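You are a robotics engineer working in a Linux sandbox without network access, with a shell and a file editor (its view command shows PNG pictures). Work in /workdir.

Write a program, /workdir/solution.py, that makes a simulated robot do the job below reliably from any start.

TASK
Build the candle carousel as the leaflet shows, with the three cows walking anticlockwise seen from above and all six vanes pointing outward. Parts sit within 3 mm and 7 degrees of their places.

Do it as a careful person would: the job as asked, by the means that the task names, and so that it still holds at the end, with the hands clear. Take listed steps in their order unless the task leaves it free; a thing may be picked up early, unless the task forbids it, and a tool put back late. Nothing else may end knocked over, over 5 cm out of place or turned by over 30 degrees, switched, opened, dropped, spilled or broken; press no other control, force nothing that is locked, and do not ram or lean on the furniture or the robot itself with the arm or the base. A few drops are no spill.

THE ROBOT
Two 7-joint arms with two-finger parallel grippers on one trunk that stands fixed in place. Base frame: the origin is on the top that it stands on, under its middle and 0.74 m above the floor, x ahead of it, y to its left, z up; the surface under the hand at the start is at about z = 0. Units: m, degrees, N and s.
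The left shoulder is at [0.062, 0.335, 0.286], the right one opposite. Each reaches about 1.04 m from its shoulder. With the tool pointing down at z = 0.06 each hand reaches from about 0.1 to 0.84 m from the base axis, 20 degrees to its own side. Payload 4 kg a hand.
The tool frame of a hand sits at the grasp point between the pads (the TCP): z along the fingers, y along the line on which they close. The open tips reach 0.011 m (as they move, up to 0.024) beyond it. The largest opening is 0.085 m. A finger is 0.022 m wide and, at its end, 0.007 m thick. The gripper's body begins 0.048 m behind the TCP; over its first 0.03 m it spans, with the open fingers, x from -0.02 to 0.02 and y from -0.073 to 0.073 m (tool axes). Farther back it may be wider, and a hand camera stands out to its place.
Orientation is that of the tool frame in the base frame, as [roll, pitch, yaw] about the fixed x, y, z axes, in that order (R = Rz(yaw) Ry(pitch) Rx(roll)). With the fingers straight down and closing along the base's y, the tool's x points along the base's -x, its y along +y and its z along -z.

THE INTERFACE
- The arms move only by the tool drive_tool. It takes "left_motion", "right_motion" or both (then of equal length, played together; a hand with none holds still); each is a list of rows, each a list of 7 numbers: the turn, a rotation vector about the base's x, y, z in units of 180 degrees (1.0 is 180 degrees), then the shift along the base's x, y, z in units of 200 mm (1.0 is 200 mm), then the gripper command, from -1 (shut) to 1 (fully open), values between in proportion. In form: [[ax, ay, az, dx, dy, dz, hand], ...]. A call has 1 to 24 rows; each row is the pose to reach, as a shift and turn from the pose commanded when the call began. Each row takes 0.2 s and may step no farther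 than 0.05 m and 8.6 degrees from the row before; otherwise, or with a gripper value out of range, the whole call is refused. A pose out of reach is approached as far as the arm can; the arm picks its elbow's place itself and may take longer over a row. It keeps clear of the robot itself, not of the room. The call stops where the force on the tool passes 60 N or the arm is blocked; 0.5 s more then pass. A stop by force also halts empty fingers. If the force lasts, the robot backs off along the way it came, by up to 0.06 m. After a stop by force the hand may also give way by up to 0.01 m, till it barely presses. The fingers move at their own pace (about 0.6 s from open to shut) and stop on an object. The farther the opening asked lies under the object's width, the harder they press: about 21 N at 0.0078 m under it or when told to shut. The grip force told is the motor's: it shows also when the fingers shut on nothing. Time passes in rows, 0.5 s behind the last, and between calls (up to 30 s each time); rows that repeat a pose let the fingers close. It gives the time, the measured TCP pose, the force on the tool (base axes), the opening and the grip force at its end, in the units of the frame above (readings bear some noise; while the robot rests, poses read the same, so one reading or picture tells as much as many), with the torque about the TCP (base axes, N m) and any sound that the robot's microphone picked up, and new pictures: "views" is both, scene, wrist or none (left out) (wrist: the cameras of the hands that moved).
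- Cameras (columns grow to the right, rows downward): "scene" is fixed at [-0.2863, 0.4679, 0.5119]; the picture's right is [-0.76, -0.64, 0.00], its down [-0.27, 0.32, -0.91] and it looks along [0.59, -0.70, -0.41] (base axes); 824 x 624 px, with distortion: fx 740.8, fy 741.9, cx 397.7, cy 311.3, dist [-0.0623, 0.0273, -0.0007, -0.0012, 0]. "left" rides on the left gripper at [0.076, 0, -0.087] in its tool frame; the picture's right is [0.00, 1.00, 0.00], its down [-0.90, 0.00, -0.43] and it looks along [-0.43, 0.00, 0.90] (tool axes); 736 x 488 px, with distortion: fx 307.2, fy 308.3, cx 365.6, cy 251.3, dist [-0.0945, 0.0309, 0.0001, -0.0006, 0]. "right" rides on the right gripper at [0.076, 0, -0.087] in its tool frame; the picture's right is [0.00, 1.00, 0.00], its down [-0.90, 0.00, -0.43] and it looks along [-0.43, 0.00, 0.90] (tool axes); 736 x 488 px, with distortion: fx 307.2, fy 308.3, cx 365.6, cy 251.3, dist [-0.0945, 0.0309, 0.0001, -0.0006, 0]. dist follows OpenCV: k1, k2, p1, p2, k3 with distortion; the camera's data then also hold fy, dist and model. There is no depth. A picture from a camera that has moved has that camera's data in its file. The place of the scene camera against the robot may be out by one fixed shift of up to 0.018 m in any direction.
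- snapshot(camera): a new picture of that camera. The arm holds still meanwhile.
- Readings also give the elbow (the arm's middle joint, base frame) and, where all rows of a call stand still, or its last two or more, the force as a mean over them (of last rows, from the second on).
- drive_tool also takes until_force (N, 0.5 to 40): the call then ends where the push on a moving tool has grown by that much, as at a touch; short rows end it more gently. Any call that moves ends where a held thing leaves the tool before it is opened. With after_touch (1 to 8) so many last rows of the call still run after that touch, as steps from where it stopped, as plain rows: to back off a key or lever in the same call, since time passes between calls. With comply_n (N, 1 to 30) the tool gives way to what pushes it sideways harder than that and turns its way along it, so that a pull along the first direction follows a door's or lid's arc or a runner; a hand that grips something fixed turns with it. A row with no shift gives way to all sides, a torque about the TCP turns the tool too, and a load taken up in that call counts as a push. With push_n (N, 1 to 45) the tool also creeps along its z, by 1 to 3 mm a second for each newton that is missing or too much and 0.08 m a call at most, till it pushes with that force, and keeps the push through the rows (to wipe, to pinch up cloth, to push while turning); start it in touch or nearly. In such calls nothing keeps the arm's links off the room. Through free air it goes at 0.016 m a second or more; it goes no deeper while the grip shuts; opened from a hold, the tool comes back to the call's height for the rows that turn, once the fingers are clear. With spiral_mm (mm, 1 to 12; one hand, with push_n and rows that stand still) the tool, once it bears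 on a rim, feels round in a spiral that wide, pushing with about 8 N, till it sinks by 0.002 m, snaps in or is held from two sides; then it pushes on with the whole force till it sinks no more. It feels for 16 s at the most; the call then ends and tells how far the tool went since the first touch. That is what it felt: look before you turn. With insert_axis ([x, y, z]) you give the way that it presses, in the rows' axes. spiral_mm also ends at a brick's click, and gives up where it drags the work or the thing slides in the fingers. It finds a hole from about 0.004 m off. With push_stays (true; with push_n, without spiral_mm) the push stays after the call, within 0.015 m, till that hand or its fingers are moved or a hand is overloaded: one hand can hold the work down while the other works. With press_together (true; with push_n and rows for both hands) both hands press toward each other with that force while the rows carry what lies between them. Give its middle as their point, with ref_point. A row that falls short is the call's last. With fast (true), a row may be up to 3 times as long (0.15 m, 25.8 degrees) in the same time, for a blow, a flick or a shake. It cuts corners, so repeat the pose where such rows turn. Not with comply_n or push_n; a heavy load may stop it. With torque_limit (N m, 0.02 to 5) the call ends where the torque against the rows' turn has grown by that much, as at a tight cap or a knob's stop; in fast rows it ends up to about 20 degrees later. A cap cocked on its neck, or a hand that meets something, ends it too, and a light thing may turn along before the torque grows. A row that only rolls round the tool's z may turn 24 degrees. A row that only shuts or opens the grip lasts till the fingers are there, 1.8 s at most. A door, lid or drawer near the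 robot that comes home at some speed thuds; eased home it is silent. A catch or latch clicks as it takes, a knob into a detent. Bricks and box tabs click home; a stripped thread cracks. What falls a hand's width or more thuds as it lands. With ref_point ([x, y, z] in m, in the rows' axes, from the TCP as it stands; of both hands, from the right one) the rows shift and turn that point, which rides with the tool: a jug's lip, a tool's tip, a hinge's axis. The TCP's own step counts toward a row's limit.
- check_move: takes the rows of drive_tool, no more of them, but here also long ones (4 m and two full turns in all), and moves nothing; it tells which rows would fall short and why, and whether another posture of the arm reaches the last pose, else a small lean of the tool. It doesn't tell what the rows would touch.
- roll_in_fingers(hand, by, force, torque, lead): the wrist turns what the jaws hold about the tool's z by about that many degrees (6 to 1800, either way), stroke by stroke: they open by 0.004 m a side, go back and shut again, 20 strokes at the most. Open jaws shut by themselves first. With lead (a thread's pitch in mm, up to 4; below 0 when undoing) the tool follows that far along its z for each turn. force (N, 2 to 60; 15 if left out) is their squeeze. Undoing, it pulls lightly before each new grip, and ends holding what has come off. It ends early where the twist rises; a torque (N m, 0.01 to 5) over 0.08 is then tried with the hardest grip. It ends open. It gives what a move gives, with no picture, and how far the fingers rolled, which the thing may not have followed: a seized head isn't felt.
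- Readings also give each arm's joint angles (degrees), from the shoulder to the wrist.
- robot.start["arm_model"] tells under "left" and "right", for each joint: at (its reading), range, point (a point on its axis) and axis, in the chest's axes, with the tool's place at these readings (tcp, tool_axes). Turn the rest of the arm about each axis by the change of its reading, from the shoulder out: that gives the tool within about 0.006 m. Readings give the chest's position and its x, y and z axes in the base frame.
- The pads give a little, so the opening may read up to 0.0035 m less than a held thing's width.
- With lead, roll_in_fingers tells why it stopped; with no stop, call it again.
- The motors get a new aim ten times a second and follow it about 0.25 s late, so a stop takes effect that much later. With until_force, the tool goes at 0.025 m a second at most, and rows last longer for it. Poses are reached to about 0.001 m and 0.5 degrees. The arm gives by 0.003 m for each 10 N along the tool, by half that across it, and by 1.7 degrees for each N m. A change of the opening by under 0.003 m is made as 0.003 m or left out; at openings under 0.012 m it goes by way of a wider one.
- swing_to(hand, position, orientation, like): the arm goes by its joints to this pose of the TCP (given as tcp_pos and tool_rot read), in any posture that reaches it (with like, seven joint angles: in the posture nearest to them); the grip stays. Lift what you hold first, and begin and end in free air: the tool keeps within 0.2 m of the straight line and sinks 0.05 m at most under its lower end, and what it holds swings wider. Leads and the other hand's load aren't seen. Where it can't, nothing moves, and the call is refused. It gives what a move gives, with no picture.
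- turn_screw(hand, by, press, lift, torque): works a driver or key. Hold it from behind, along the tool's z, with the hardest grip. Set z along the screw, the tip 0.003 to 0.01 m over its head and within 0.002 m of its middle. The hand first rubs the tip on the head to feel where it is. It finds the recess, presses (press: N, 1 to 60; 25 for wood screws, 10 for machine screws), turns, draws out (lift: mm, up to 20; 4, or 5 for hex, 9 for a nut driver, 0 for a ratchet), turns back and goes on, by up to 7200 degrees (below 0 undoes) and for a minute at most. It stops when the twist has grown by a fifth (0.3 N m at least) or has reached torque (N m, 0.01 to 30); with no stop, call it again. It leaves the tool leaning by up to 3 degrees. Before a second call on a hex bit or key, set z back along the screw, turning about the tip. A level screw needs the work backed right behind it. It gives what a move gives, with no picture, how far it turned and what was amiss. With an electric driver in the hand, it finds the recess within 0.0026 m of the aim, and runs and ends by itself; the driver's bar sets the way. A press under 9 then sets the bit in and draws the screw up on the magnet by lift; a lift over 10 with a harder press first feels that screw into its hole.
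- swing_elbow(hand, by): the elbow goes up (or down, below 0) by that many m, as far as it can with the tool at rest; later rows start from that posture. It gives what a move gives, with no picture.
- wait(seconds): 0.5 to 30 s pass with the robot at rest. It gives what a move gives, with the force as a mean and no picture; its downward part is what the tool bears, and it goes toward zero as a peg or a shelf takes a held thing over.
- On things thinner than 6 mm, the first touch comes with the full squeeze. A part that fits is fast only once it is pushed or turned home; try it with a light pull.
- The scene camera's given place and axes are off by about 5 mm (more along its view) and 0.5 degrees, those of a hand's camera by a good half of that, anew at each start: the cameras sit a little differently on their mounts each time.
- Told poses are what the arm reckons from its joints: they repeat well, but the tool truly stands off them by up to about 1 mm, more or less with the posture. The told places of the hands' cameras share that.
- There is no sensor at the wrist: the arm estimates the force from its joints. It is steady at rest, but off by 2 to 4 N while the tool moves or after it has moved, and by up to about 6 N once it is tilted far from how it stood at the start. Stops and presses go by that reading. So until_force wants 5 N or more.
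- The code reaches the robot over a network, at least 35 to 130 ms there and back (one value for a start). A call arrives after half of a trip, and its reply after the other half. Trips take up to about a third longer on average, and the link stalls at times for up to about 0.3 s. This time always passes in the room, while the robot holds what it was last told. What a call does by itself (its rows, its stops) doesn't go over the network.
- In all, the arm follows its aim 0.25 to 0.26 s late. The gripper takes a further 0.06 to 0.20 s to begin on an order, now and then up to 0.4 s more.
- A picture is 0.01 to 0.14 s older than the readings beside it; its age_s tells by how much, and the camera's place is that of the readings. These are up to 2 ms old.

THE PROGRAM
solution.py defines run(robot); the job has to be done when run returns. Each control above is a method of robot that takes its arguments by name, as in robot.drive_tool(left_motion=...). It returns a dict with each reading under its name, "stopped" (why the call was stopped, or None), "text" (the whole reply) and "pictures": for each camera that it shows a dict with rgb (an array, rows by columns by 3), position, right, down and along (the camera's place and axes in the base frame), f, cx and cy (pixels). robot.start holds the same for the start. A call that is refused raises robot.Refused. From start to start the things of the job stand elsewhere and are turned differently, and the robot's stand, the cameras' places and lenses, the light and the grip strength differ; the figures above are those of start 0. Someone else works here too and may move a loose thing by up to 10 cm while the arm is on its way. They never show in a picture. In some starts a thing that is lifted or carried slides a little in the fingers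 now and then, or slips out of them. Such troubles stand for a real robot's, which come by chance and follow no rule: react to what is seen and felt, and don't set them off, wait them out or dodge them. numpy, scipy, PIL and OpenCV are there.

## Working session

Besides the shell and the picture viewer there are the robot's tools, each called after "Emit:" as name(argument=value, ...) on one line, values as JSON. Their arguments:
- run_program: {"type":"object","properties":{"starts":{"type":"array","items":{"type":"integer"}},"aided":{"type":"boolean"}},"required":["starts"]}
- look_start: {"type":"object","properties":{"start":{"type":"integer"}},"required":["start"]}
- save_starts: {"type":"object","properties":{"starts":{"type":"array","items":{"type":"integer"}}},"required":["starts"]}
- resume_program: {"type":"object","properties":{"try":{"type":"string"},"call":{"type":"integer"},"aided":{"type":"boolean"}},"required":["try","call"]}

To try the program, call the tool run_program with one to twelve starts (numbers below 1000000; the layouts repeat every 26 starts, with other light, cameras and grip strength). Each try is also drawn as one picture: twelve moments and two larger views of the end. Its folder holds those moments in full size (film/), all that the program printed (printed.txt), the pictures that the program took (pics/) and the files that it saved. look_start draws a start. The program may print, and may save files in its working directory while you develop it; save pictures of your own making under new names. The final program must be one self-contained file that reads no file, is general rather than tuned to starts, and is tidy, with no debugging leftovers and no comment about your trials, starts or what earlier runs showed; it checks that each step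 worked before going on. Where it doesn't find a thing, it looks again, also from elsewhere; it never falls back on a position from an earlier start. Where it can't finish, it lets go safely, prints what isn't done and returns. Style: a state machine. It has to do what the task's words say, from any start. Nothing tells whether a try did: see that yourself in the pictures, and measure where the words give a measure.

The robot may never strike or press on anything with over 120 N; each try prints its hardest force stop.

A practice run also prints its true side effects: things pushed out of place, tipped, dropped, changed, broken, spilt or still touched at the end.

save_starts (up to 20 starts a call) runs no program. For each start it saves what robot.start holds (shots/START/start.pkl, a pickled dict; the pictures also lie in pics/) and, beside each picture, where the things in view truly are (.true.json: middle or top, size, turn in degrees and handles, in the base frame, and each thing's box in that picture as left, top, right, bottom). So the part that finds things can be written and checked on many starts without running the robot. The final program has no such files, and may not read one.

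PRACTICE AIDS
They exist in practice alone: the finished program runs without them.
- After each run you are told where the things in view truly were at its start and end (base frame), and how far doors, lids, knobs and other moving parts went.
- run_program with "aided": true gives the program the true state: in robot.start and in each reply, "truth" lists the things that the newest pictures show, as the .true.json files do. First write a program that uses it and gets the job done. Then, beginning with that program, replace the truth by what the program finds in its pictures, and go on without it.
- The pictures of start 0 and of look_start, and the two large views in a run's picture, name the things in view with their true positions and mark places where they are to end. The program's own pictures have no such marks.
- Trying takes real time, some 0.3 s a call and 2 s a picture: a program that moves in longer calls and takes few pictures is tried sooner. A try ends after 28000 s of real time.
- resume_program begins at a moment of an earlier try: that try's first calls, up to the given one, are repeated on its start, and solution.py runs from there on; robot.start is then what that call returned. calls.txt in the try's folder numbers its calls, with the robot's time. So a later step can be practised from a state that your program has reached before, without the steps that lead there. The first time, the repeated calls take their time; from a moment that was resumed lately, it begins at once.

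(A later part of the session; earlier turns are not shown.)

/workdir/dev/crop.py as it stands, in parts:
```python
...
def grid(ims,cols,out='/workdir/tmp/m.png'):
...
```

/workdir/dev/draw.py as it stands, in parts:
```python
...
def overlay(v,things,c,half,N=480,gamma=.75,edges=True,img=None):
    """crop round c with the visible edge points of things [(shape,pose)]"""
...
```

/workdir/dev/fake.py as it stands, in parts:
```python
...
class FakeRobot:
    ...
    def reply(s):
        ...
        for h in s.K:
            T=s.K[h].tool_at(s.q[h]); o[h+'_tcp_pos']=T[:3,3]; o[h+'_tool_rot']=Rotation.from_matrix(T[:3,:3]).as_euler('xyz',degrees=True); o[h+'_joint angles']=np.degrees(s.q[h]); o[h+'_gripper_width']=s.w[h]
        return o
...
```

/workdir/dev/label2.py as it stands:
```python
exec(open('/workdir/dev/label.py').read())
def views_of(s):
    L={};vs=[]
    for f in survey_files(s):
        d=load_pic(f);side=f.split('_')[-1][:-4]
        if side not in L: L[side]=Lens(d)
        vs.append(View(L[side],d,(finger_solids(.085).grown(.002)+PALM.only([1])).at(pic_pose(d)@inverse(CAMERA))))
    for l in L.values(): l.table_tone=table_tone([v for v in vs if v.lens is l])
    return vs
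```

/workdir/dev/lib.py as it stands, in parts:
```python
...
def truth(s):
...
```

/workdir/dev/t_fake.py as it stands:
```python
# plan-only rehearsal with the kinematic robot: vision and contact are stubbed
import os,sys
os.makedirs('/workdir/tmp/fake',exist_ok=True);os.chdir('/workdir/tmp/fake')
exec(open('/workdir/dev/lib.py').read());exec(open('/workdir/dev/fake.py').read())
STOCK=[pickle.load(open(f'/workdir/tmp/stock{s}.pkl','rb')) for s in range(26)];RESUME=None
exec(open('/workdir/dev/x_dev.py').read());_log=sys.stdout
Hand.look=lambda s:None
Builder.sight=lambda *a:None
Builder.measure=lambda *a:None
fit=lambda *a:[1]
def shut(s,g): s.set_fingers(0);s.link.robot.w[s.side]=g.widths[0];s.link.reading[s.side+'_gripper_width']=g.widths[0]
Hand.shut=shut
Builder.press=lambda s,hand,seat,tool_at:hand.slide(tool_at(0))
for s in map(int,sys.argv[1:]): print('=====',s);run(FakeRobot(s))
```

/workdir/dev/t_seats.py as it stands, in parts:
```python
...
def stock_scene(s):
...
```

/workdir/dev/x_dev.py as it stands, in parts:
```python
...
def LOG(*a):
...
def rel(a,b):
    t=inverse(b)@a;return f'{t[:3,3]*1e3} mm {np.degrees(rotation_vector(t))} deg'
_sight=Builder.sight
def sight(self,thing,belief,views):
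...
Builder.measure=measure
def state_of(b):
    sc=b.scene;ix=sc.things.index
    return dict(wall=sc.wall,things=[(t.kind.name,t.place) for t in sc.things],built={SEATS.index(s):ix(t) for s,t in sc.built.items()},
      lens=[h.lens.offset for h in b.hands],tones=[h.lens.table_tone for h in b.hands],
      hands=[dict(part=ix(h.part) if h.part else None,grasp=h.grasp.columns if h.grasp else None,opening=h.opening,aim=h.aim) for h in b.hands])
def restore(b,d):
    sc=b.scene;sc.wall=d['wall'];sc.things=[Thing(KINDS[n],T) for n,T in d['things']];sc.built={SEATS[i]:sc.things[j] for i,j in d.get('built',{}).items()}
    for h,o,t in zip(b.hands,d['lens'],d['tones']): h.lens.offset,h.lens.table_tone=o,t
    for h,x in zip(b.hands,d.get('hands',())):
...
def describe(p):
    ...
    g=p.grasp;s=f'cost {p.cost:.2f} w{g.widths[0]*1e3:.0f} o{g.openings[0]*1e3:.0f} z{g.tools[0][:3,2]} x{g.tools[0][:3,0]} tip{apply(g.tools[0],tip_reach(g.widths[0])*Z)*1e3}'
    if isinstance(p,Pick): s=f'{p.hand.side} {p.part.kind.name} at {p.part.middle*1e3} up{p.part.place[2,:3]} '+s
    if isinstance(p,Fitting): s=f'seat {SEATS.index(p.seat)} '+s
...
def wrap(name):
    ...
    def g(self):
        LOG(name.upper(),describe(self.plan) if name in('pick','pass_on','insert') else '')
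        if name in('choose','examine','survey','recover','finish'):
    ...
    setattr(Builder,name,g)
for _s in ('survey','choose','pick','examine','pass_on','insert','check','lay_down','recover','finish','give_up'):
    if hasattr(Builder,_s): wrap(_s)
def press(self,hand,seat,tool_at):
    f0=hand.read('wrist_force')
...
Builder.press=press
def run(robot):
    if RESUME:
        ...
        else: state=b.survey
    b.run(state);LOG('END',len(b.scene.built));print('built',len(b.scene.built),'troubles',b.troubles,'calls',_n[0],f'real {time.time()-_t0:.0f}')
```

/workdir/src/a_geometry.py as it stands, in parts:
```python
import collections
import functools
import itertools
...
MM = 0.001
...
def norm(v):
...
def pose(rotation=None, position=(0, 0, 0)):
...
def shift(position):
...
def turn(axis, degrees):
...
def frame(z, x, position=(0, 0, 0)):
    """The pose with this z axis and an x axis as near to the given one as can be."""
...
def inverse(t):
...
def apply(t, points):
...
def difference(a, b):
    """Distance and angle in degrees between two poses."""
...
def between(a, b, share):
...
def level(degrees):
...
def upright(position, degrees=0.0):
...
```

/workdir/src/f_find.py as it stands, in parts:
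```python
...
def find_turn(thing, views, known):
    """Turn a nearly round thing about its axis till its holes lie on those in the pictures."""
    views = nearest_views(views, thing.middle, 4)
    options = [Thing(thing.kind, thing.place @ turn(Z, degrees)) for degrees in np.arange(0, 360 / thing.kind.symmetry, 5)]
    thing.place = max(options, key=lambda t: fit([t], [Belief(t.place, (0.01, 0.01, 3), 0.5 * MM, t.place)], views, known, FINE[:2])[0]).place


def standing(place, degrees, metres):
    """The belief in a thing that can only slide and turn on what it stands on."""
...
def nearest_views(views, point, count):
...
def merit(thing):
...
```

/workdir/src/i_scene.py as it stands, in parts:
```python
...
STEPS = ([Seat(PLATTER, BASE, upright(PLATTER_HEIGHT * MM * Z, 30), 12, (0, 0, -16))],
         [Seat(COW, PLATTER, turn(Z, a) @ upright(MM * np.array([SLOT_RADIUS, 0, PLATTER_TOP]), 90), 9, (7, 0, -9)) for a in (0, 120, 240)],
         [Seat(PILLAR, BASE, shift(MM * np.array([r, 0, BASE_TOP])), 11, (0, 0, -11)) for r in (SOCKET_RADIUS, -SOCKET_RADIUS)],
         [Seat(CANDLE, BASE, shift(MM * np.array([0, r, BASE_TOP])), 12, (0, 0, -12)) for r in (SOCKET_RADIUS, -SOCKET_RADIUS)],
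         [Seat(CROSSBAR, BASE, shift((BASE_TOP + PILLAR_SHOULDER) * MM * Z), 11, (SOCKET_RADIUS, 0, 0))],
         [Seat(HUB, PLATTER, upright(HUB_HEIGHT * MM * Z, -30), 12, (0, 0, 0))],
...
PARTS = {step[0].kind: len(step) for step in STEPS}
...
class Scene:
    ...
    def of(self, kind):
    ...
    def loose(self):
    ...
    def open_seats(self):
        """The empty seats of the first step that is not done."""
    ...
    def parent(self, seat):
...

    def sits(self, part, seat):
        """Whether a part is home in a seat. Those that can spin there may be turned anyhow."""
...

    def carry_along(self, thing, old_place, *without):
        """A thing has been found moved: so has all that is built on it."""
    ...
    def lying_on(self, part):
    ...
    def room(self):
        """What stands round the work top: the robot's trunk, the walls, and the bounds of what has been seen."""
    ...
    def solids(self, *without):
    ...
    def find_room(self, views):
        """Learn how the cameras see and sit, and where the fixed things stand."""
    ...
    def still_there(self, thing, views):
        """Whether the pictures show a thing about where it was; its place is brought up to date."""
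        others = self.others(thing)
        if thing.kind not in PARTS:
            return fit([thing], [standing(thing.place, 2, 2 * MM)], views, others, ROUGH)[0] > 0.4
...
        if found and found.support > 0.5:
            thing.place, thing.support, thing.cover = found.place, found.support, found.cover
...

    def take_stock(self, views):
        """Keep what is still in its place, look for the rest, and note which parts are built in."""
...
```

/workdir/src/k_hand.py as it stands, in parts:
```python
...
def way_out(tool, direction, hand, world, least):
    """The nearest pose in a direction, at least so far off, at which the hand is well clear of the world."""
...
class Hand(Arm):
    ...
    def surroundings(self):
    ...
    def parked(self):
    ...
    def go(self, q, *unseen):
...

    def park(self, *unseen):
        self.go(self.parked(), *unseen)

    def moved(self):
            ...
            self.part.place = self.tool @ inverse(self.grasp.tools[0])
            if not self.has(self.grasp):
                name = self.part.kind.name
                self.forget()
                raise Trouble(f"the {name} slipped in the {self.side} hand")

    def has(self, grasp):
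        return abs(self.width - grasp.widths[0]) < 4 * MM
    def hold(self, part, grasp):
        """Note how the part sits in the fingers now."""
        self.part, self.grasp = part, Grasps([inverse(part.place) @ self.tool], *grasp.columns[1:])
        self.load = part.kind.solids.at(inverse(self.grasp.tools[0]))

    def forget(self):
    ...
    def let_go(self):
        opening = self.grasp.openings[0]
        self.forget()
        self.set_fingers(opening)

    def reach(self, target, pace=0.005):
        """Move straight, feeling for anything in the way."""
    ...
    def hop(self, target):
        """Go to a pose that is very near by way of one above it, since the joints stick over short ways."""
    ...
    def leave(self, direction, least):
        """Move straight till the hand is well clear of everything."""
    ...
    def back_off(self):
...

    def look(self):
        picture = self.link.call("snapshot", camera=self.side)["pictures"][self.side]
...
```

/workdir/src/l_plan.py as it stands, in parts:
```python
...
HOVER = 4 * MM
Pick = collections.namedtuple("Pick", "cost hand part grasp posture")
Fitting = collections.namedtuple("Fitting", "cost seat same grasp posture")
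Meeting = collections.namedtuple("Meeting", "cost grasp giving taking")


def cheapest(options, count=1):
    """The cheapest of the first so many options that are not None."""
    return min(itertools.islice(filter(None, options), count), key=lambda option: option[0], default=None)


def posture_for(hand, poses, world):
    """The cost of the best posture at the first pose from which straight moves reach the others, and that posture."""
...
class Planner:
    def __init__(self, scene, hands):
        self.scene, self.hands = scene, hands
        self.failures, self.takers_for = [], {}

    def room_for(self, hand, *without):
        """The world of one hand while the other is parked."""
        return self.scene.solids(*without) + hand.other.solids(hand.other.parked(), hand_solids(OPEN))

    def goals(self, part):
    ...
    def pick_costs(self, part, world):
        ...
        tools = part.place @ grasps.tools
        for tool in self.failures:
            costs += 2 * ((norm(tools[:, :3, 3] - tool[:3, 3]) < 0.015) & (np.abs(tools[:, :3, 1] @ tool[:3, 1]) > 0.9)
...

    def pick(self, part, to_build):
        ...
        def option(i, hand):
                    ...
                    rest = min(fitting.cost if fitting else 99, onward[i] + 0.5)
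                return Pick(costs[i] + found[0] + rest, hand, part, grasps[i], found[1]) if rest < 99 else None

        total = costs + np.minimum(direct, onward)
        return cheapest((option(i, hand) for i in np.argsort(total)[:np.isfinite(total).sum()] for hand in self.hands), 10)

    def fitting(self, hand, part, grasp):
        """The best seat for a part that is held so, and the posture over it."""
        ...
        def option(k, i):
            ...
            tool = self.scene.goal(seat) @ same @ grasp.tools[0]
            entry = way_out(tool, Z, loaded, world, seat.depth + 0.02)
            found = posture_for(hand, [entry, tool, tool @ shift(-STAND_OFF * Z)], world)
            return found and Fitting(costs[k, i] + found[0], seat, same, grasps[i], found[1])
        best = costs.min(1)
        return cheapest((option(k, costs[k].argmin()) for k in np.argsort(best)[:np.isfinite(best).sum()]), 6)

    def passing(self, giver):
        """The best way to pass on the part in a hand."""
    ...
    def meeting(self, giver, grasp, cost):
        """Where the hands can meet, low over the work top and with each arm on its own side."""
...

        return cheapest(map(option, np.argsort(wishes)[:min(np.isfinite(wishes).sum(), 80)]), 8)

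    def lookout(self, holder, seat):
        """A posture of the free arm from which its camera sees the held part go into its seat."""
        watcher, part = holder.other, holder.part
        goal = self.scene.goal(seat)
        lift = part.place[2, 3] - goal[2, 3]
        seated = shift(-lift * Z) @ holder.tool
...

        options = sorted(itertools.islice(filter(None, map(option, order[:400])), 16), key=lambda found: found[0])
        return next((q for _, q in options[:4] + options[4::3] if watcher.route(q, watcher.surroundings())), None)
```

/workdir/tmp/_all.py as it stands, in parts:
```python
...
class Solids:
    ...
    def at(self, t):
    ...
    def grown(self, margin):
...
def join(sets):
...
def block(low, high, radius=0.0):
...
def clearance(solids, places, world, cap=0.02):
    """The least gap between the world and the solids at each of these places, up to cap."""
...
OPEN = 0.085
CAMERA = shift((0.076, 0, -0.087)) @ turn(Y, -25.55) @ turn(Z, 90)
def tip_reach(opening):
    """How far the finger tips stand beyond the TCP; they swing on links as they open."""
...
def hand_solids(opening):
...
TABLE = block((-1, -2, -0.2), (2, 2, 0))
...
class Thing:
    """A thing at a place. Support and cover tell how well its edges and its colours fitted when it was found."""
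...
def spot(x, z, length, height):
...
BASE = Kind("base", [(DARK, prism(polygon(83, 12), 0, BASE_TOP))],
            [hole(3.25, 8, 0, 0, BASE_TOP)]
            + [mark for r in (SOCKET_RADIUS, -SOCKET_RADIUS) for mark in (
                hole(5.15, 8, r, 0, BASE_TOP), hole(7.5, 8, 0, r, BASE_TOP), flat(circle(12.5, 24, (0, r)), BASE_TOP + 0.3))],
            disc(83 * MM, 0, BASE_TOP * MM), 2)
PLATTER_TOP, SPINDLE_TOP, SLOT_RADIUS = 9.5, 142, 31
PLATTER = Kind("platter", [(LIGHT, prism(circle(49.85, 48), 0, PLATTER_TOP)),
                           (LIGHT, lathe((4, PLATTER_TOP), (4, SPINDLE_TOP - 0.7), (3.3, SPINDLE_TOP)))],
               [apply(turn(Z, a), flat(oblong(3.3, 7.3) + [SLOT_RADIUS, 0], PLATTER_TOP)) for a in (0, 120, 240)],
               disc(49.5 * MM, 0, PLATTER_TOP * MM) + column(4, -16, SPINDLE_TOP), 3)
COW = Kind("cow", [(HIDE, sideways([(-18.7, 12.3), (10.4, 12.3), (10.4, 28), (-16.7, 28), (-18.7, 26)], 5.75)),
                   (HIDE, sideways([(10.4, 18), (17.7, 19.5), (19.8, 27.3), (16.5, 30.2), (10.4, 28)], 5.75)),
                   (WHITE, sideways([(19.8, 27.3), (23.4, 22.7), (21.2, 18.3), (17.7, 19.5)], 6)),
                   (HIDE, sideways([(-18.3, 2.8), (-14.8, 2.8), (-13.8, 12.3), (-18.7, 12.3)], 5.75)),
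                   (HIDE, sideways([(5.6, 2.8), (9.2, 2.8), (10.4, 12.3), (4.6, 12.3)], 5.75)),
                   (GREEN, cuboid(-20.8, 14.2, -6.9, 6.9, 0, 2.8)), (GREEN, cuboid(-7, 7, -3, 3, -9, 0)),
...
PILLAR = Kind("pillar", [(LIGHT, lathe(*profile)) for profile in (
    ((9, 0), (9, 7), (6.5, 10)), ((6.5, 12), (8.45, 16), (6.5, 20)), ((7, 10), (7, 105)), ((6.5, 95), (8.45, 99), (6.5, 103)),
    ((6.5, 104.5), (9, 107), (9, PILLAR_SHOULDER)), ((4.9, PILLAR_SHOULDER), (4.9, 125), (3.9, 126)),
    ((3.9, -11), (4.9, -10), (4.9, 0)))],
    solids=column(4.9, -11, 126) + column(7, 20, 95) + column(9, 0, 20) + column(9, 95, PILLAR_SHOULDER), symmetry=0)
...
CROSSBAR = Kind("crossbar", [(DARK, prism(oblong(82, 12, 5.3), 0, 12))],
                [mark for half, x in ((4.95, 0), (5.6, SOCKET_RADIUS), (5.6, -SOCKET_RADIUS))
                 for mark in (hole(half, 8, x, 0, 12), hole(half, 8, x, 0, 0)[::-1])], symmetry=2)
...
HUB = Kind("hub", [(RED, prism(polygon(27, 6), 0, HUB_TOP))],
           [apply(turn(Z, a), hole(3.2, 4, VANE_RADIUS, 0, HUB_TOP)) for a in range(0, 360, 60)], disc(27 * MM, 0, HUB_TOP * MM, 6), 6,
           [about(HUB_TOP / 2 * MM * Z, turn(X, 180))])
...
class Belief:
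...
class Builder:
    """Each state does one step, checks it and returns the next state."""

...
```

```bash
cd /workdir && python3 - <<'E'
p='/workdir/src/k_hand.py';s=open(p).read()
s=s.replace('''    def park(self, *unseen):''','''    def bring(self, q, opening, *unseen):
        """Take the empty hand somewhere, with the fingers no wider on the way than they have to be."""
        if opening < self.opening:
            self.set_fingers(opening)
        self.go(q, *unseen)
        if opening > self.opening:
            self.set_fingers(opening)

    def park(self, *unseen):''')
s=s.replace('''            if not self.has(self.grasp):
                name = self.part.kind.name
                self.forget()
                raise Trouble(f"the {name} slipped in the {self.side} hand")
''','''            if not self.has(self.grasp):
                name, self.grasp.widths[0] = self.part.kind.name, self.width
                if self.width < MM:
                    self.forget()
                raise Trouble(f"the {name} slipped in the {self.side} hand")
''')
s=s.replace('''        self.part, self.grasp = part, Grasps([inverse(part.place) @ self.tool], *grasp.columns[1:])''','''        self.part, self.grasp = part, Grasps([inverse(part.place) @ self.tool], *map(np.copy, grasp.columns[1:]))''')
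s=s.replace('''        opening = self.grasp.openings[0]
        self.forget()''','''        opening = max(self.grasp.openings[0], self.width + 4 * MM)
        self.forget()''')
open(p,'w').write(s)

p='/workdir/src/i_scene.py';s=open(p).read()
s=s.replace('''    def sits(self, part, seat):''','''    def mouths(self, seat):
        """The places on its way in at which a part meets a hole or a peg. The crossbar first meets the spindle."""
        goal = self.goal(seat)
        spindle = [pose(goal[:3, :3], apply(self.of(PLATTER)[0].place, SPINDLE_TOP * MM * Z))] if seat.kind is CROSSBAR else []
        return spindle + [goal @ shift(seat.depth * Z)]

    def sits(self, part, seat):''')
s=s.replace('''        others = self.others(thing)
        if thing.kind not in PARTS:
            return fit([thing], [standing(thing.place, 2, 2 * MM)], views, others, ROUGH)[0] > 0.4
        found = recognise(thing.kind, Belief(thing.place, 2, MM, shift(thing.middle)), nearest_views(views, thing.middle, 8), others, 0)
        if found and found.support > 0.5:
            thing.place, thing.support, thing.cover = found.place, found.support, found.cover
        return (not found or found.cover > -0.1) if thing in self.built.values() else merit(found) > -0.15 and found.support > 0.5
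''','''        others, before, built = self.others(thing), thing.place, thing in self.built.values()
        if thing.kind not in PARTS:
            there = fit([thing], [standing(thing.place, 2, 2 * MM)], views, others, ROUGH)[0] > 0.4
        else:
            if built and thing.kind in (PLATTER, HUB):
                find_turn(thing, views, [other for other in others if other.kind not in (COW, VANE)])
            found = recognise(thing.kind, Belief(thing.place, 2, MM, shift(thing.middle)), nearest_views(views, thing.middle, 8), others, 0)
            there = (not found or found.cover > -0.1) if built else merit(found) > -0.15 and found.support > 0.5
            thing.place, thing.support = (found.place, found.support) if found and found.support > 0.5 else (before, 0)
        self.carry_along(thing, before)
        return there
''')
open(p,'w').write(s)

p='/workdir/src/f_find.py';s=open(p).read()
s=s.replace('''    options = [Thing(thing.kind, thing.place @ turn(Z, degrees)) for degrees in np.arange(0, 360 / thing.kind.symmetry, 5)]''','''    half = 180 / thing.kind.symmetry
    options = [Thing(thing.kind, thing.place @ turn(Z, degrees)) for degrees in np.arange(-half, half, 5)]''')
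open(p,'w').write(s)

p='/workdir/src/l_plan.py';s=open(p).read()
s=s.replace('''def cheapest(options, count=1):
    """The cheapest of the first so many options that are not None."""
    return min(itertools.islice(filter(None, options), count), key=lambda option: option[0], default=None)
''','''def cheapest(options, count=1, usable=bool):
    """The cheapest usable one of the first so many options that are not None, or else of the next so many."""
    options, found = filter(None, options), None
    for _ in range(3):
        found = found or next(filter(usable, sorted(itertools.islice(options, count), key=lambda option: option[0])[:4]), None)
    return found
''')
s=s.replace('''Pick = collections.namedtuple("Pick", "cost hand part grasp posture")''','''Pick = collections.namedtuple("Pick", "cost hand part grasp posture to_build")''')
s=s.replace('''Meeting = collections.namedtuple("Meeting", "cost grasp giving taking")''','''Meeting = collections.namedtuple("Meeting", "cost grasp giving taking")
Resting = collections.namedtuple("Resting", "cost place posture")''')
s=s.replace("self.failures, self.takers_for = [], {}","self.tried, self.takers_for = [], {}").replace("for tool in self.failures:","for tool in self.tried:")
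s=s.replace('''        return self.scene.solids(*without) + hand.other.solids(hand.other.parked(), hand_solids(OPEN))
''','''        return self.scene.solids(*without) + hand.other.solids(hand.other.parked(), hand_solids(OPEN)).grown(0.01)

    def next_pick(self):
        """The pick that brings the job on: of a part that is due, or else of one that is in its way."""
        scene, kind = self.scene, self.scene.open_seats()[0].kind
        on_site, centre = scene.on_site(), scene.of(BASE)[0].place[:3, 3]
        due = [part for part in scene.loose() if part.kind is kind]
        if not due:
            raise Trouble(f"no {kind.name} was found")
        free = [part for part in scene.loose() if not scene.lying_on(part)]
        ready = [part for part in due if part in free and on_site in ([], [part])]
        ready.sort(key=lambda part: self.pick_costs(part, scene.solids(part)).min() + 10 * norm(part.middle - centre))
        plan = cheapest((self.pick(part, True) for part in ready), 2)
        if plan:
            return plan
        covering = [other for part in on_site or due for other in scene.lying_on(part)]
        hindering = (other for part in on_site or due for other in self.hindering(part, not on_site))
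        in_the_way = itertools.chain(sorted(on_site + covering, key=lambda part: part not in free), hindering, due)
        return cheapest(self.pick(part, False) for part in in_the_way)

    def hindering(self, part, to_build):
        """The loose neighbours of a part without which it could be picked up."""
        things = self.scene.things
        near = [other for other in self.scene.loose() if other is not part and clearance(part.kind.solids, part.place, other.solids(), 0.1)[0] < 0.08]
        for other in sorted(near, key=lambda other: norm(other.middle - part.middle)):
            self.scene.things = [thing for thing in things if thing is not other]
            freed = self.pick(part, to_build)
            self.scene.things = things
            if freed:
                yield other
''')
s=s.replace("part, grasps[i], found[1]) if rest < 99 else None","part, grasps[i], found[1], to_build) if rest < 99 else None")
s=s.replace('''        return cheapest((option(i, hand) for i in np.argsort(total)[:np.isfinite(total).sum()] for hand in self.hands), 10)
''','''        return cheapest((option(i, hand) for i in np.argsort(total)[:np.isfinite(total).sum()] for hand in self.hands), 10,
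                        lambda pick: pick.hand.route(pick.posture, self.room_for(pick.hand)))
''')
s=s.replace('''            entry = way_out(tool, Z, loaded, world, seat.depth + 0.02)
''','''            entry = way_out(self.scene.mouths(seat)[0] @ same @ grasp.tools[0], Z, loaded, world, 0.02)
''')
s=s.replace('''        return cheapest((option(k, costs[k].argmin()) for k in np.argsort(best)[:np.isfinite(best).sum()]), 6)
''','''        return cheapest((option(k, costs[k].argmin()) for k in np.argsort(best)[:np.isfinite(best).sum()]), 6,
                        lambda fitting: hand.part is not part or hand.route(fitting.posture, world))
''')
s=s.replace('''        return cheapest(map(option, np.argsort(wishes)[:min(np.isfinite(wishes).sum(), 80)]), 8)
''','''        return cheapest(map(option, np.argsort(wishes)[:min(np.isfinite(wishes).sum(), 80)]), 8,
                        lambda meeting: giver.route(meeting.giving, self.room_for(giver, giver.part)))

    def resting(self, hand):
        """A free place on the work top for the part in a hand, which keeps its lie; only a pillar is tipped over."""
        part, scene = hand.part, self.scene
        loaded, world = hand.hand().at(hand.grasp.tools[0]), self.room_for(hand, part)
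        lies = [pose(part.place[:3, :3]) @ shift(-part.shape.middle)]
        if part.kind is PILLAR and abs(part.place[2, 2]) > 0.5:
            lies = [turn(level(degrees), 65) @ lies[0] for degrees in range(0, 360, 90)]
        lies = [shift((0.1 + MM - clearance(loaded, shift(0.1 * Z) @ lie, TABLE, 1)[0]) * Z) @ lie for lie in lies]
        spots = np.array(list(itertools.product(np.arange(0.12, 0.46, 0.02), np.arange(scene.wall + 0.12, 0.3, 0.02), [0], range(0, 360, 45))))
        places = (np.array([upright(spot[:3], spot[3]) for spot in spots])[:, None] @ np.array(lies)).reshape(-1, 4, 4)
        standing_about = join([scene.room(), hand.column, hand.other.column] + [thing.solids() for thing in scene.others(part)])
        gaps = clearance(part.kind.solids, places, standing_about, 0.05)
        from_site = norm(places[:, :2, 3] - scene.of(BASE)[0].place[:2, 3])
        costs = 60 * (0.05 - gaps) + 30 * np.maximum(0.19 - from_site, 0) + 3 * norm(places[:, :2, 3] - [0.28, 0])
        costs[gaps < 0.008] = np.inf

        def option(k):
            tool, strain = places[k] @ hand.grasp.tools[0], hand.grasp.strain(shift(2 * MM * Z) @ places[k], world, 100)[0]
            found = np.isfinite(strain) and posture_for(hand, [way_out(tool, Z, hand.hand(), world, 0.03), tool, tool @ shift(-STAND_OFF * Z)], world)
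            return found and Resting(costs[k] + strain + found[0], places[k], found[1])

        return cheapest(map(option, np.argsort(costs)[:min(np.isfinite(costs).sum(), 400)]), 12, lambda resting: hand.route(resting.posture, world))
''')
s=s.replace('''        options = sorted(itertools.islice(filter(None, map(option, order[:400])), 16), key=lambda found: found[0])
        return next((q for _, q in options[:4] + options[4::3] if watcher.route(q, watcher.surroundings())), None)''','''        found = cheapest(map(option, order[:600]), 16, lambda found: watcher.route(found[1], watcher.surroundings()))
        return found[1] if found else watcher.parked()''')
s=s.replace('''        goal = self.scene.goal(seat)
        lift = part.place[2, 3] - goal[2, 3]''','''        goal = self.scene.goal(seat)
        lift = part.middle[2] - apply(goal, part.shape.middle)[2]''')
open(p,'w').write(s)
E
cat > src/m_build.py <<'E'


# ------------------------------------------------------------------ the job, as a state machine

MOST_TROUBLES, MOST_PICKS = 40, 70
UNSEEN = block((0, -1, 0), (0.6, 1, 0.18))
UNSEEN_LEAFLETS = block((0, -1, 0), (0.1, 1, 0.33)).at(shift(0.45 * X) @ turn(Y, 35))
# Where the cameras stand to see the whole work top: x, y, the heading they look toward, and their lean from straight down.
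OUTLOOKS = {"left": [(0.31, 0.2, 15, 15), (0.3, 0, 10, 15), (0.33, 0.04, 90, 20), (0.2, 0.06, 90, 20), (0.29, 0.18, 180, 24), (0.3, 0.03, 180, 25)],
            "right": [(0.3, -0.31, 15, 15), (0.28, -0.12, -15, 15), (0.33, -0.2, -90, 25), (0.21, -0.18, -90, 20), (0.28, -0.08, 180, 24),
                      (0.3, -0.28, 180, 24)]}
PECKS = [0 * X] * 2 + [radius * MM * level(degrees + 60 * radius) for radius in (0.7, 1.3) for degrees in (0, 180, 90, 270)]


class Builder:
    """Each state does one step, checks it and returns the next state."""

    def __init__(self, robot):
        self.link, self.scene = Link(robot), Scene()
        self.hands = left, right = [Hand(self.link, side, self.scene) for side in ("left", "right")]
        left.other, right.other = right, left
        self.planner, self.random = Planner(self.scene, self.hands), np.random.default_rng(0)
        self.plan, self.to_build, self.surveyed = None, True, False
        self.troubles = self.picks = self.passes = self.setbacks = 0

    @property
    def holder(self):
        return next((hand for hand in self.hands if hand.part), None)

    def run(self, state):
        while state:
            try:
                state = state()
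            except Trouble as trouble:
                print(f"Setback: {trouble}.")
                self.troubles += 1
                state = self.recover if self.troubles < MOST_TROUBLES else self.give_up

    # ---- states

    def survey(self):
        """Look over the whole work top, from other places after every setback."""
        scene = self.scene
        views = self.look_around(OUTLOOKS)
        if not scene.things:
            scene.find_room(views)
        back, middle = scene.of(LEAFLET)[0].place[:2, 3]
        views += self.look_around({"right": [(back - 0.05, scene.wall + 0.12, 180, 5), (back - 0.12, scene.wall + 0.14, 90, 0)],
                                   "left": [(back - 0.05, 0.2, 180, 5), (back - 0.04, middle, 180, 5)]})
        scene.take_stock(views)
        self.surveyed = True
        return self.choose

    def choose(self):
        if not self.scene.open_seats():
            return self.finish if self.surveyed else self.survey
        if self.picks >= MOST_PICKS:
            return self.give_up
        self.plan = self.planner.next_pick()
        if not self.plan:
            raise Trouble(f"no {self.scene.open_seats()[0].kind.name} can be reached")
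        return self.pick

    def pick(self):
        _, hand, part, grasp, posture, self.to_build = self.plan
        self.picks, self.passes, self.setbacks, self.surveyed = self.picks + 1, 0, 0, False
        hand.other.park()
        hand.bring(posture, grasp.openings[0])
        before = part.place
        self.sight(part, Belief(part.place, 3, 1.5 * MM, shift(part.middle)), [hand.look()])
        distance, angle = difference(before @ grasp.tools[0], part.place @ grasp.tools[0])
        if distance > 5 * MM or angle > 10 or not np.isfinite(grasp.strain(part.place, self.scene.solids(part).grown(-MM), 80)[0]):
            return self.choose
        tool = part.place @ grasp.tools[0]
        self.planner.tried.append(tool)
        hand.reach(tool @ shift(-STAND_OFF * Z))
        hand.reach(tool)
        hand.shut(grasp)
        hand.hold(part, grasp)
        hand.leave(Z, 0.03)
        return self.examine

    def examine(self):
        """See how the part sits in the fingers, and choose what to do with it."""
        hand = self.holder
        self.sight_held([hand.look()])
        if self.to_build and self.setbacks < 3:
            self.plan = self.planner.fitting(hand, hand.part, hand.grasp)
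            if self.plan:
                return self.carry
            self.plan = self.planner.passing(hand) if self.passes < 4 else None
            if self.plan:
                return self.pass_on
        return self.lay_down

    def pass_on(self):
        """Give the part to the other hand, which takes it in a better way."""
        giver, (_, grasp, giving, taking) = self.holder, self.plan
        taker, part = giver.other, giver.part
        self.passes += 1
        if giver.route(giving, giver.surroundings()) is None:
            taker.park()
        giver.go(giving)
        taker.bring(taking, grasp.openings[0])
        self.sight_held([giver.look(), taker.look()])
        taker.reach(part.place @ grasp.tools[0] @ shift(-0.03 * Z))
        views = [taker.look(), giver.look()]
        fit([part], [Belief(part.place, 3, 1.5 * MM, shift(part.middle))], views, self.scene.others(part), ROUGH, views[1:])
        giver.hold(part, giver.grasp)
        taker.reach(part.place @ grasp.tools[0])
        taker.shut(grasp)
        taker.hold(part, grasp)
        giver.let_go()
        giver.back_off()
        return self.examine

    def carry(self):
        """Bring the part over its seat, and the other hand's camera beside it."""
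        hand, (_, seat, same, grasp, posture) = self.holder, self.plan
        hand.grasp = grasp
        hand.other.park()
        hand.go(posture)
        hand.other.bring(self.planner.lookout(hand, seat), 0.02)
        self.sight_held([hand.look(), hand.other.look()])
        if not np.isfinite(hand.grasp.strain(self.scene.goal(seat) @ same, self.scene.solids(hand.part).grown(-MM))[0]):
            raise Trouble(f"the {hand.part.kind.name} has shifted in the fingers")
        hand.reach(shift(2 * HOVER * Z) @ self.scene.mouths(seat)[0] @ same @ hand.grasp.tools[0])
        return self.insert

    def insert(self):
        hand, seat = self.holder, self.plan.seat
        for gate in range(len(self.scene.mouths(seat))):
            if not any(self.enter(gate, aside) for aside in PECKS):
                raise Trouble(f"the {hand.part.kind.name} does not go in")
        return self.release

    def release(self):
        hand, seat = self.holder, self.plan.seat
        part = hand.part
        hand.let_go()
        hand.back_off()
        self.measure(part, seat, ROUGH)
        if not self.scene.sits(part, seat):
            raise Trouble(f"the {part.kind.name} does not sit in its place")
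        self.scene.built[seat] = part
        return self.choose

    def lay_down(self):
        hand = self.holder
        part, self.plan = hand.part, self.planner.resting(hand)
        if not self.plan:
            raise Trouble(f"there is no room for the {part.kind.name}")
        hand.other.park()
        hand.go(self.plan.posture)
        self.sight_held([hand.look()])
        hand.reach(shift(6 * MM * Z) @ self.plan.place @ hand.grasp.tools[0])
        hand.lower(9 * MM, 4)
        hand.let_go()
        hand.back_off()
        self.sight(part, Belief(part.place, 10, 3 * MM, shift(part.middle)), [hand.look()])
        return self.choose

    def recover(self):
        """Get both hands clear, then go on with the part that is still held or look at everything afresh."""
        self.setbacks += 1
        for hand in sorted(self.hands, key=lambda hand: hand is self.holder):
            hand.aim = hand.tool
            if hand.part and self.setbacks > 5:
                hand.put_down()
            if not hand.part and hand.opening == 0:
                hand.set_fingers(hand.width + 0.01)
            if clearance(hand.hand(), hand.tool, hand.surroundings())[0] < 0.012:
                hand.leave(Z if hand.part or self.setbacks % 2 == 0 else -hand.tool[:3, 2], 0.03)
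        if self.holder:
            return self.examine if self.setbacks < 4 else self.lay_down
        return self.survey

    def finish(self):
        for hand in self.hands:
            hand.park()
        print("The carousel is built.")

    def give_up(self):
        for hand in self.hands:
            with contextlib.suppress(Trouble):
                hand.aim = hand.tool
                if hand.part:
                    hand.put_down()
                hand.set_fingers(hand.width + 0.01)
                hand.back_off()
                hand.park()
        missing = collections.Counter(seat.kind.name for seat in itertools.chain(*STEPS) if seat not in self.scene.built)
        print("Not built in:", ", ".join(f"{count} x {name}" for name, count in missing.items()) or "nothing, but the last check failed")

    # ---- what the states share

    def look_around(self, outlooks):
        views, unseen = [], UNSEEN if self.scene.things else UNSEEN + UNSEEN_LEAFLETS
        for side, spots in outlooks.items():
            hand = next(hand for hand in self.hands if hand.side == side)
            hand.other.park(unseen)
            spots = spots + self.random.uniform(-1, 1, (len(spots), 4)) * [0.03, 0.03, 20, 4] * min(self.troubles, 1)
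            tools = [shift((x, y, 0.35)) @ frame(-Z, -level(toward)) @ turn(Y, -lean) @ turn(Z, 90) @ inverse(CAMERA) for x, y, toward, lean in spots]
            world = hand.surroundings() + unseen
            tools = [tool for tool in tools if clearance(hand_solids(OPEN), tool, world)[0] > 0.005]
            while tools:
                options = [(costs[0] + 0.3 * np.abs(q[0] - hand.joints).max(), k, q[0])
                           for k, (q, costs) in enumerate(hand.postures(tool, world) for tool in tools) if len(q)]
                found = cheapest(options, len(options), lambda option: hand.route(option[2], world))
                if not found:
                    break
                del tools[found[1]]
                hand.bring(found[2], OPEN, unseen)
                views.append(hand.look())
        return views

    def sight(self, part, belief, views):
        """Find a part near its believed place, and make sure that it is not the other way round."""
        others = self.scene.others(part)
        found = recognise(part.kind, belief, views, others)
        for twin in part.kind.twins if found and not self.holder else ():
            rival = recognise(part.kind, Belief(found.place @ twin, 4, 1.5 * MM, shift(found.middle)), views, others, 300)
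            found = rival if merit(rival) > merit(found) + 0.15 else found
        if not found or found.support < 0.4 or found.cover < 0:
            raise Trouble(f"the {part.kind.name} is not where it was expected")
        part.place = found.place

    def sight_held(self, views):
        hand, doubt = self.holder, 1 + self.setbacks
        pads = hand.tool @ shift((tip_reach(hand.width) - 5 * MM) * Z)
        self.sight(hand.part, Belief(hand.part.place, doubt * np.array([2, 8, 2]), doubt * MM * np.array([2, 0.5, 2]), pads), views)
        hand.hold(hand.part, hand.grasp)

    def measure(self, part, seat, stages):
        """Fit a part and what it is to go onto to the pictures of both hands."""
        views = [hand.look() for hand in sorted(self.hands, key=lambda hand: norm(hand.tool[:3, 3] - part.middle))]
        carriers = [self.scene.parent(seat)] + (self.scene.of(PLATTER) if seat.kind is CROSSBAR else [])
        before = [thing.place for thing in carriers]
        beliefs = [Belief(part.place, 3, 1.5 * MM, shift(part.middle))]
        beliefs += [Belief(thing.place, (0.2, 0.2, 1) if thing.kind is BASE else (1, 1, 5), MM) for thing in carriers]
        support = fit([part] + carriers, beliefs, views, self.scene.others(part, *carriers), stages, views[1:])
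        for thing, place in zip(carriers, before):
            self.scene.carry_along(thing, place, *carriers)
        if self.holder:
            self.holder.hold(part, self.holder.grasp)
        if min(support) < 0.35:
            raise Trouble(f"the {part.kind.name} and its seat cannot be made out")

    def line_up(self, gate, aside):
        """Steer the held part to just over a mouth. Each move scatters a little, so the aim is the mean of what the looks ask for."""
        hand, (_, seat, same, _, _), looks = self.holder, self.plan, 0
        for attempt in range(6):
            self.measure(hand.part, seat, FINE if attempt else ROUGH)
            wanted, place = shift(HOVER * Z + aside) @ self.scene.mouths(seat)[gate], hand.part.place @ inverse(same)
            miss = apply(wanted, seat.corners) - apply(place, seat.corners)
            off = norm(miss[:, :2]).max()
            if attempt and off < (0.3 + 0.05 * attempt) * MM and abs(miss[0, 2]) < 2 * MM and difference(wanted, place)[1] < 1.2 or attempt == 5:
                return
            looks = looks + 1 if off < MM and abs(miss[0, 2]) < 2 * MM else 1
            hand.hop(between(hand.aim, wanted @ inverse(place) @ hand.aim, 1 / looks))

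    def enter(self, gate, aside):
        """One attempt to lower the held part into a mouth; if it stops on the rim, it is lifted again."""
        hand, (_, seat, same, _, _) = self.holder, self.plan
        self.line_up(gate, aside)
        mouths, start = self.scene.mouths(seat), hand.aim
        depth = seat.depth if gate == len(mouths) - 1 else 8 * MM
        hand.lower(HOVER + depth + (4 * MM if gate == len(mouths) - 1 else 0), 5)
        if mouths[gate][2, 3] - (hand.part.place @ inverse(same))[2, 3] > depth - 1.5 * MM:
            hand.slide(shift(1.5 * MM * Z) @ hand.aim)
            return True
        hand.slide(start, 3 * MM)
        return False


def run(robot):
    builder = Builder(robot)
    builder.run(builder.survey)
E
python3 - <<'E'
p='/workdir/src/k_hand.py';s=open(p).read()
s=s.replace('''    def look(self):''','''    def put_down(self):
        """Set what is held on whatever is under it."""
        self.slide(shift(-self.tool[2, 3] * Z) @ self.aim, 0.003, until_force=6)
        self.let_go()

    def look(self):''')
open(p,'w').write(s)
p='/workdir/src/a_geometry.py';s=open(p).read()
s=s.replace("import functools","import contextlib\nimport functools")
open(p,'w').write(s)

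p='/workdir/dev/x_dev.py';s=open(p).read()
a=s.index('_sight=Builder.sight');b=s.index('def state_of')
s=s[:a]+'''_recognise=recognise;_in=[0]
def recognise(kind,belief,views,known,tries=600):
    f=_recognise(kind,belief,views,known,tries)
    if _in[0]: LOG('  sight',kind.name,len(views),*((rel(f.place,belief.place),f'sup {f.support:.2f} cov {f.cover:.2f}') if f else ()))
    return f
_sight=Builder.sight
def sight(self,*a):
    _in[0]=1
    try: return _sight(self,*a)
    finally: _in[0]=0
Builder.sight=sight
_fit=fit;_sup=[0]
def fit(*a,**k):
    _sup[0]=_fit(*a,**k);return _sup[0]
_measure=Builder.measure
def measure(self,part,seat,stages):
    p,q=part.place,self.scene.parent(seat).place
    try: _measure(self,part,seat,stages)
    finally: LOG('  measure: part',rel(part.place,p),'parent',rel(self.scene.parent(seat).place,q),np.array(_sup[0]),'| off',rel(part.place@inverse(self.plan.same),self.scene.goal(seat)))
Builder.measure=measure
_drive=Arm.drive;_low=[None]
def drive(self,targets,**o):
    r=_drive(self,targets,**o)
    if _low[0] is not None:
        pl=_B[0].plan;g=_B[0].scene.goal(pl.seat)@pl.same if isinstance(pl,Fitting) else pl.place
        LOG('   step',(self.part.place[:3,3]-g[:3,3])*1e3,'lag',(self.tool[:3,3]-self.aim[:3,3])*1e3,'F',self.read('wrist_force')-_low[0])
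    return r
Arm.drive=drive
_lower=Hand.lower
def lower(self,*a):
    _low[0]=self.read('wrist_force') if STEPLOG else None
    try: return _lower(self,*a)
    finally: _low[0]=None
Hand.lower=lower;STEPLOG=True
'''+s[b:]
a=s.index('def press(');b=s.index('def run(robot)')
s=s[:a]+s[b:]
s=s.replace("('survey','choose','pick','examine','pass_on','insert','check','lay_down','recover','finish','give_up')","('survey','choose','pick','examine','pass_on','carry','insert','release','lay_down','recover','finish','give_up')")
s=s.replace("if name in('pick','pass_on','insert') else","if name in('pick','pass_on','carry') else")
s=s.replace("s=f'{p.hand.side} {p.part.kind.name} at","s=f'{p.hand.side} {p.part.kind.name}{\"\" if p.to_build else \" ASIDE\"} at")
s=s.replace("lens=[h.lens.offset for h in b.hands],","lens=[h.lens.offset for h in b.hands],flags={k:getattr(b,k) for k in('to_build','surveyed','passes','setbacks')},")
s=s.replace("    for h,o,t in zip(b.hands","    b.__dict__.update(d.get('flags',{}))\n    for h,o,t in zip(b.hands")
s=s.replace("    b.run(state);","    global MOST_TROUBLES;MOST_TROUBLES=globals().get('DEV_TROUBLES',6)\n    b.run(state);")
open(p,'w').write(s)

p='/workdir/dev/fake.py';s=open(p).read()
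s=s.replace("o[h+'_gripper_width']=s.w[h]","o[h+'_gripper_width']=s.w[h]; o[h+'_wrist_force']=[0,0,0]; o[h+'_elbow']=apply(s.K[h].forward(s.q[h][None])[0][0,2],s.K[h].points[3])")
open(p,'w').write(s)
open('/workdir/dev/t_fake.py','w').write('''# plan-only rehearsal with the kinematic robot: vision and contact are stubbed
import os,sys
def setup(s):
    global _log,_calls
    os.makedirs(f'/workdir/tmp/fake/start{s}',exist_ok=True);os.chdir(f'/workdir/tmp/fake/start{s}');os.system('rm -f *.pkl');_log=open('log.txt','w');_calls=open('calls.pkl','wb');_n[0]=0
os.chdir('/workdir/tmp/fake')
exec(open('/workdir/dev/lib.py').read());exec(open('/workdir/dev/fake.py').read())
STOCK=[pickle.load(open(f'/workdir/tmp/stock{s}.pkl','rb')) for s in range(26)];RESUME=None
exec(open('/workdir/dev/x_dev.py').read());_log=sys.stdout;DEV_TROUBLES=1
Hand.look=lambda s:None
Builder.sight=lambda *a:None
Builder.measure=lambda *a:None
Scene.take_stock=lambda *a:None
fit=lambda *a:[1]
def shut(s,g): s.set_fingers(0);s.link.robot.w[s.side]=g.widths[0];s.link.reading[s.side+'_gripper_width']=g.widths[0]
Hand.shut=shut
def lower(h,most,firm):
    pl=_B[0].plan;g=_B[0].scene.goal(pl.seat)@pl.same if isinstance(pl,Fitting) else pl.place
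    h.slide(shift(-min(most,h.part.place[2,3]-g[2,3]+(.0015 if isinstance(pl,Fitting) else .001))*Z)@h.aim)
Hand.lower=lower
if __name__=='__main__':
  for s in map(int,sys.argv[1:]):
    setup(s);print('==',s,end=' ');t=time.time();_t0=t
    try: run(FakeRobot(s))
    except Exception as e:
        import traceback;traceback.print_exc()
    L=open('log.txt').read();print('    picks',L.count('PICK'),'aside',L.count('ASIDE'),'passes',L.count('PASS_ON'),'lay',L.count('LAY_DOWN'),flush=True)
''')
E
cat tmp/f0.txt tmp/f1.txt
```

```text
0 25s 3s can(0.7 t0 y0 c0.58 s0.59) .  | refound
1 25s 3s can(0.6 t0 y-0 c0.57 s0.59) can(1.6 t0 y0 c0.55 s0.57) . van(1.1 t-1 y-1 c0.57 s0.83)  | refound
2 24s 3s can(1.7 t0 y-0 c0.53 s0.60) .  | refound
3 28s 3s can(2.2 t0 y-0 c0.49 s0.69) . van(1.8 t0 y-0 c0.64 s0.74)  | refound pillar
4 24s 3s .  | refound
5 24s 3s can(1.1 t0 y0 c0.56 s0.57) can(2.0 t0 y0 c0.56 s0.61) cow(1.3 t2 y-2 c0.38 s0.73) .  | refound
13 26s 3s can(3.0 t0 y-0 c0.59 s0.61) can(2.1 t0 y0 c0.53 s0.68) .  | refound
14 26s 3s can(1.2 t0 y-0 c0.57 s0.58) .  | refound
15 25s 3s can(1.7 t0 y-0 c0.56 s0.60) cow(1.6 t2 y1 c0.34 s0.76) .  | refound
16 26s 3s can(5.8 t176 y-0 c0.73 s0.57) cow(3.2 t6 y-2 c0.59 s0.63) .  | refound
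17 25s 3s can(0.9 t0 y-0 c0.54 s0.59) can(1.7 t0 y-0 c0.55 s0.63) .  | refound
18 24s 3s can(1.3 t0 y-0 c0.56 s0.58) can(2.1 t0 y0 c0.57 s0.64) cow(1.4 t2 y1 c0.27 s0.74) .  | refound
```

```bash
cd /workdir && cat dev/crop.py; cat > /tmp/a.py <<'E'
exec(open('/workdir/dev/t_seats.py').read().split("if __name__")[0]);exec(open('/workdir/dev/draw.py').read())
s=13;vs=views_of(s);sc=stock_scene(s);d=pickle.load(open(f'/workdir/tmp/stock{s}.pkl','rb'));vs[0].lens.offset,vs[-1].lens.offset=d['lens']
print([t['centre'] for t in truth(s) if 'candle' in t['name']],[c.middle for c in sc.of(CANDLE)])
ims=[]
c=sc.of(CANDLE)[0]
for v in nearest_views(vs,c.middle,4):
    for e in (0,1): ims.append(overlay(v,[(t.shape,t.place) for t in sc.things if norm(t.middle-c.middle)<.12],c.middle,.05,360,edges=e))
grid(ims,4)
E
python3 /tmp/a.py
```

```text
exec(open('/workdir/dev/lib.py').read())
def upview(d,c,half,N=560,gamma=.8):
    """virtual pinhole view centred on c with z up; returns image and its camera"""
    o=np.array(d['position']);a=unit(np.array(c)-o); up=Z if abs(a[2])<.97 else X
    T=frame(a,np.cross(a,up),o); f=N/2/(half/norm(np.array(c)-o))
    v=dict(position=o,along=T[:3,2],right=T[:3,0],down=T[:3,1],f=f,fy=f,cx=N/2,cy=N/2,dist=[0]*5)
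    u,w=np.meshgrid(np.arange(N),np.arange(N));P=apply(T,np.stack([(u-N/2)/f,(w-N/2)/f,u*0+1],-1).reshape(-1,3))
    uv,_=proj(d,P);im=cv2.remap(d['rgb'][:,:,::-1].copy(),uv[:,0].reshape(N,N).astype('f4'),uv[:,1].reshape(N,N).astype('f4'),cv2.INTER_CUBIC)
    return (255*(im/255.)**gamma).astype(np.uint8),v
def grid(ims,cols,out='/workdir/tmp/m.png'):
    ims=list(ims)
    while len(ims)%cols: ims.append(ims[0]*0)
    cv2.imwrite(out,np.vstack([np.hstack(ims[i:i+cols]) for i in range(0,len(ims),cols)]))
def R5(n): return load_pic(glob.glob(f'/workdir/runs/005_start2/pics/{n:03d}_*.png')[0])
[[0.272, -0.367, 0.045], [0.332, -0.365, 0.045]] []Traceback (most recent call last):
  File "/tmp/a.py", line 5, in <module>
    c=sc.of(CANDLE)[0]
      ~~~~~~~~~~~~~^^^
IndexError: list index out of range
```

View /workdir/tmp/m.png

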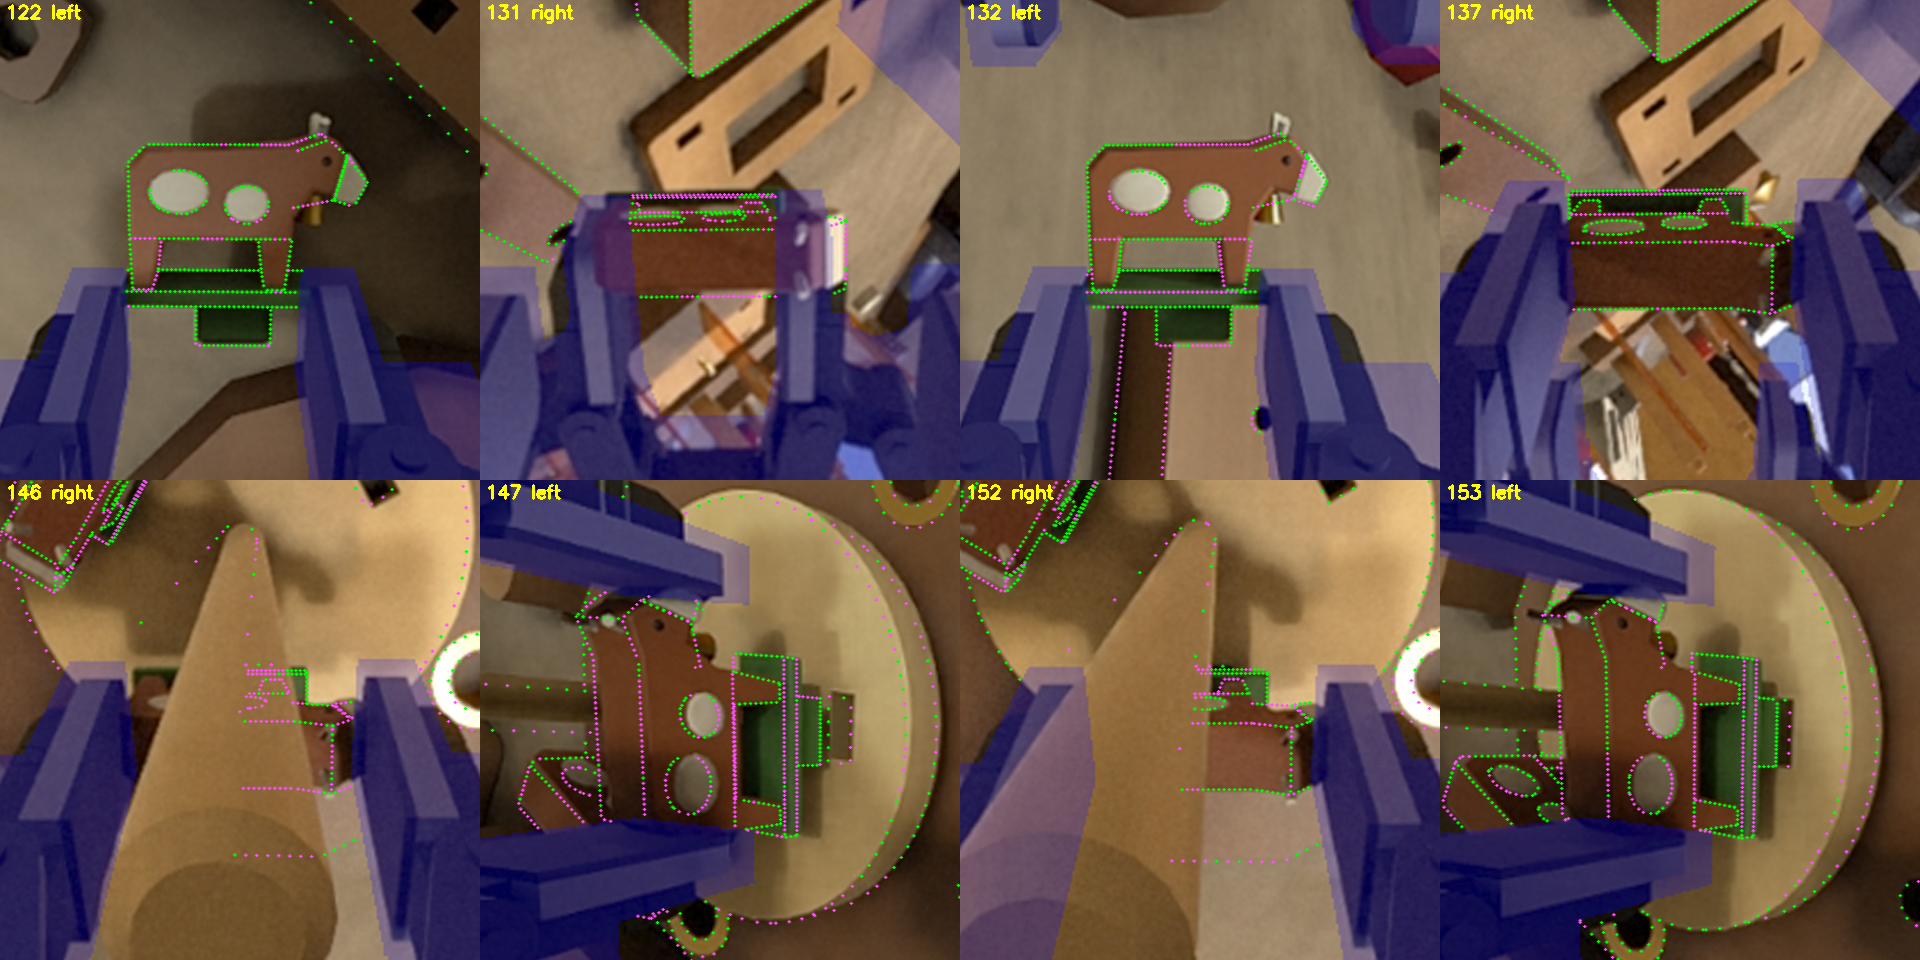

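```bash
cd /workdir && sed -i '1s/.*/if "Kind" not in globals(): exec(open("\/workdir\/dev\/lib.py").read())/' dev/crop.py && python3 /tmp/a.py
```

```text
[[0.272, -0.367, 0.045], [0.332, -0.365, 0.045]] [array([ 0.3322, -0.3671,  0.0431]), array([ 0.272 , -0.3685,  0.0438])]
```

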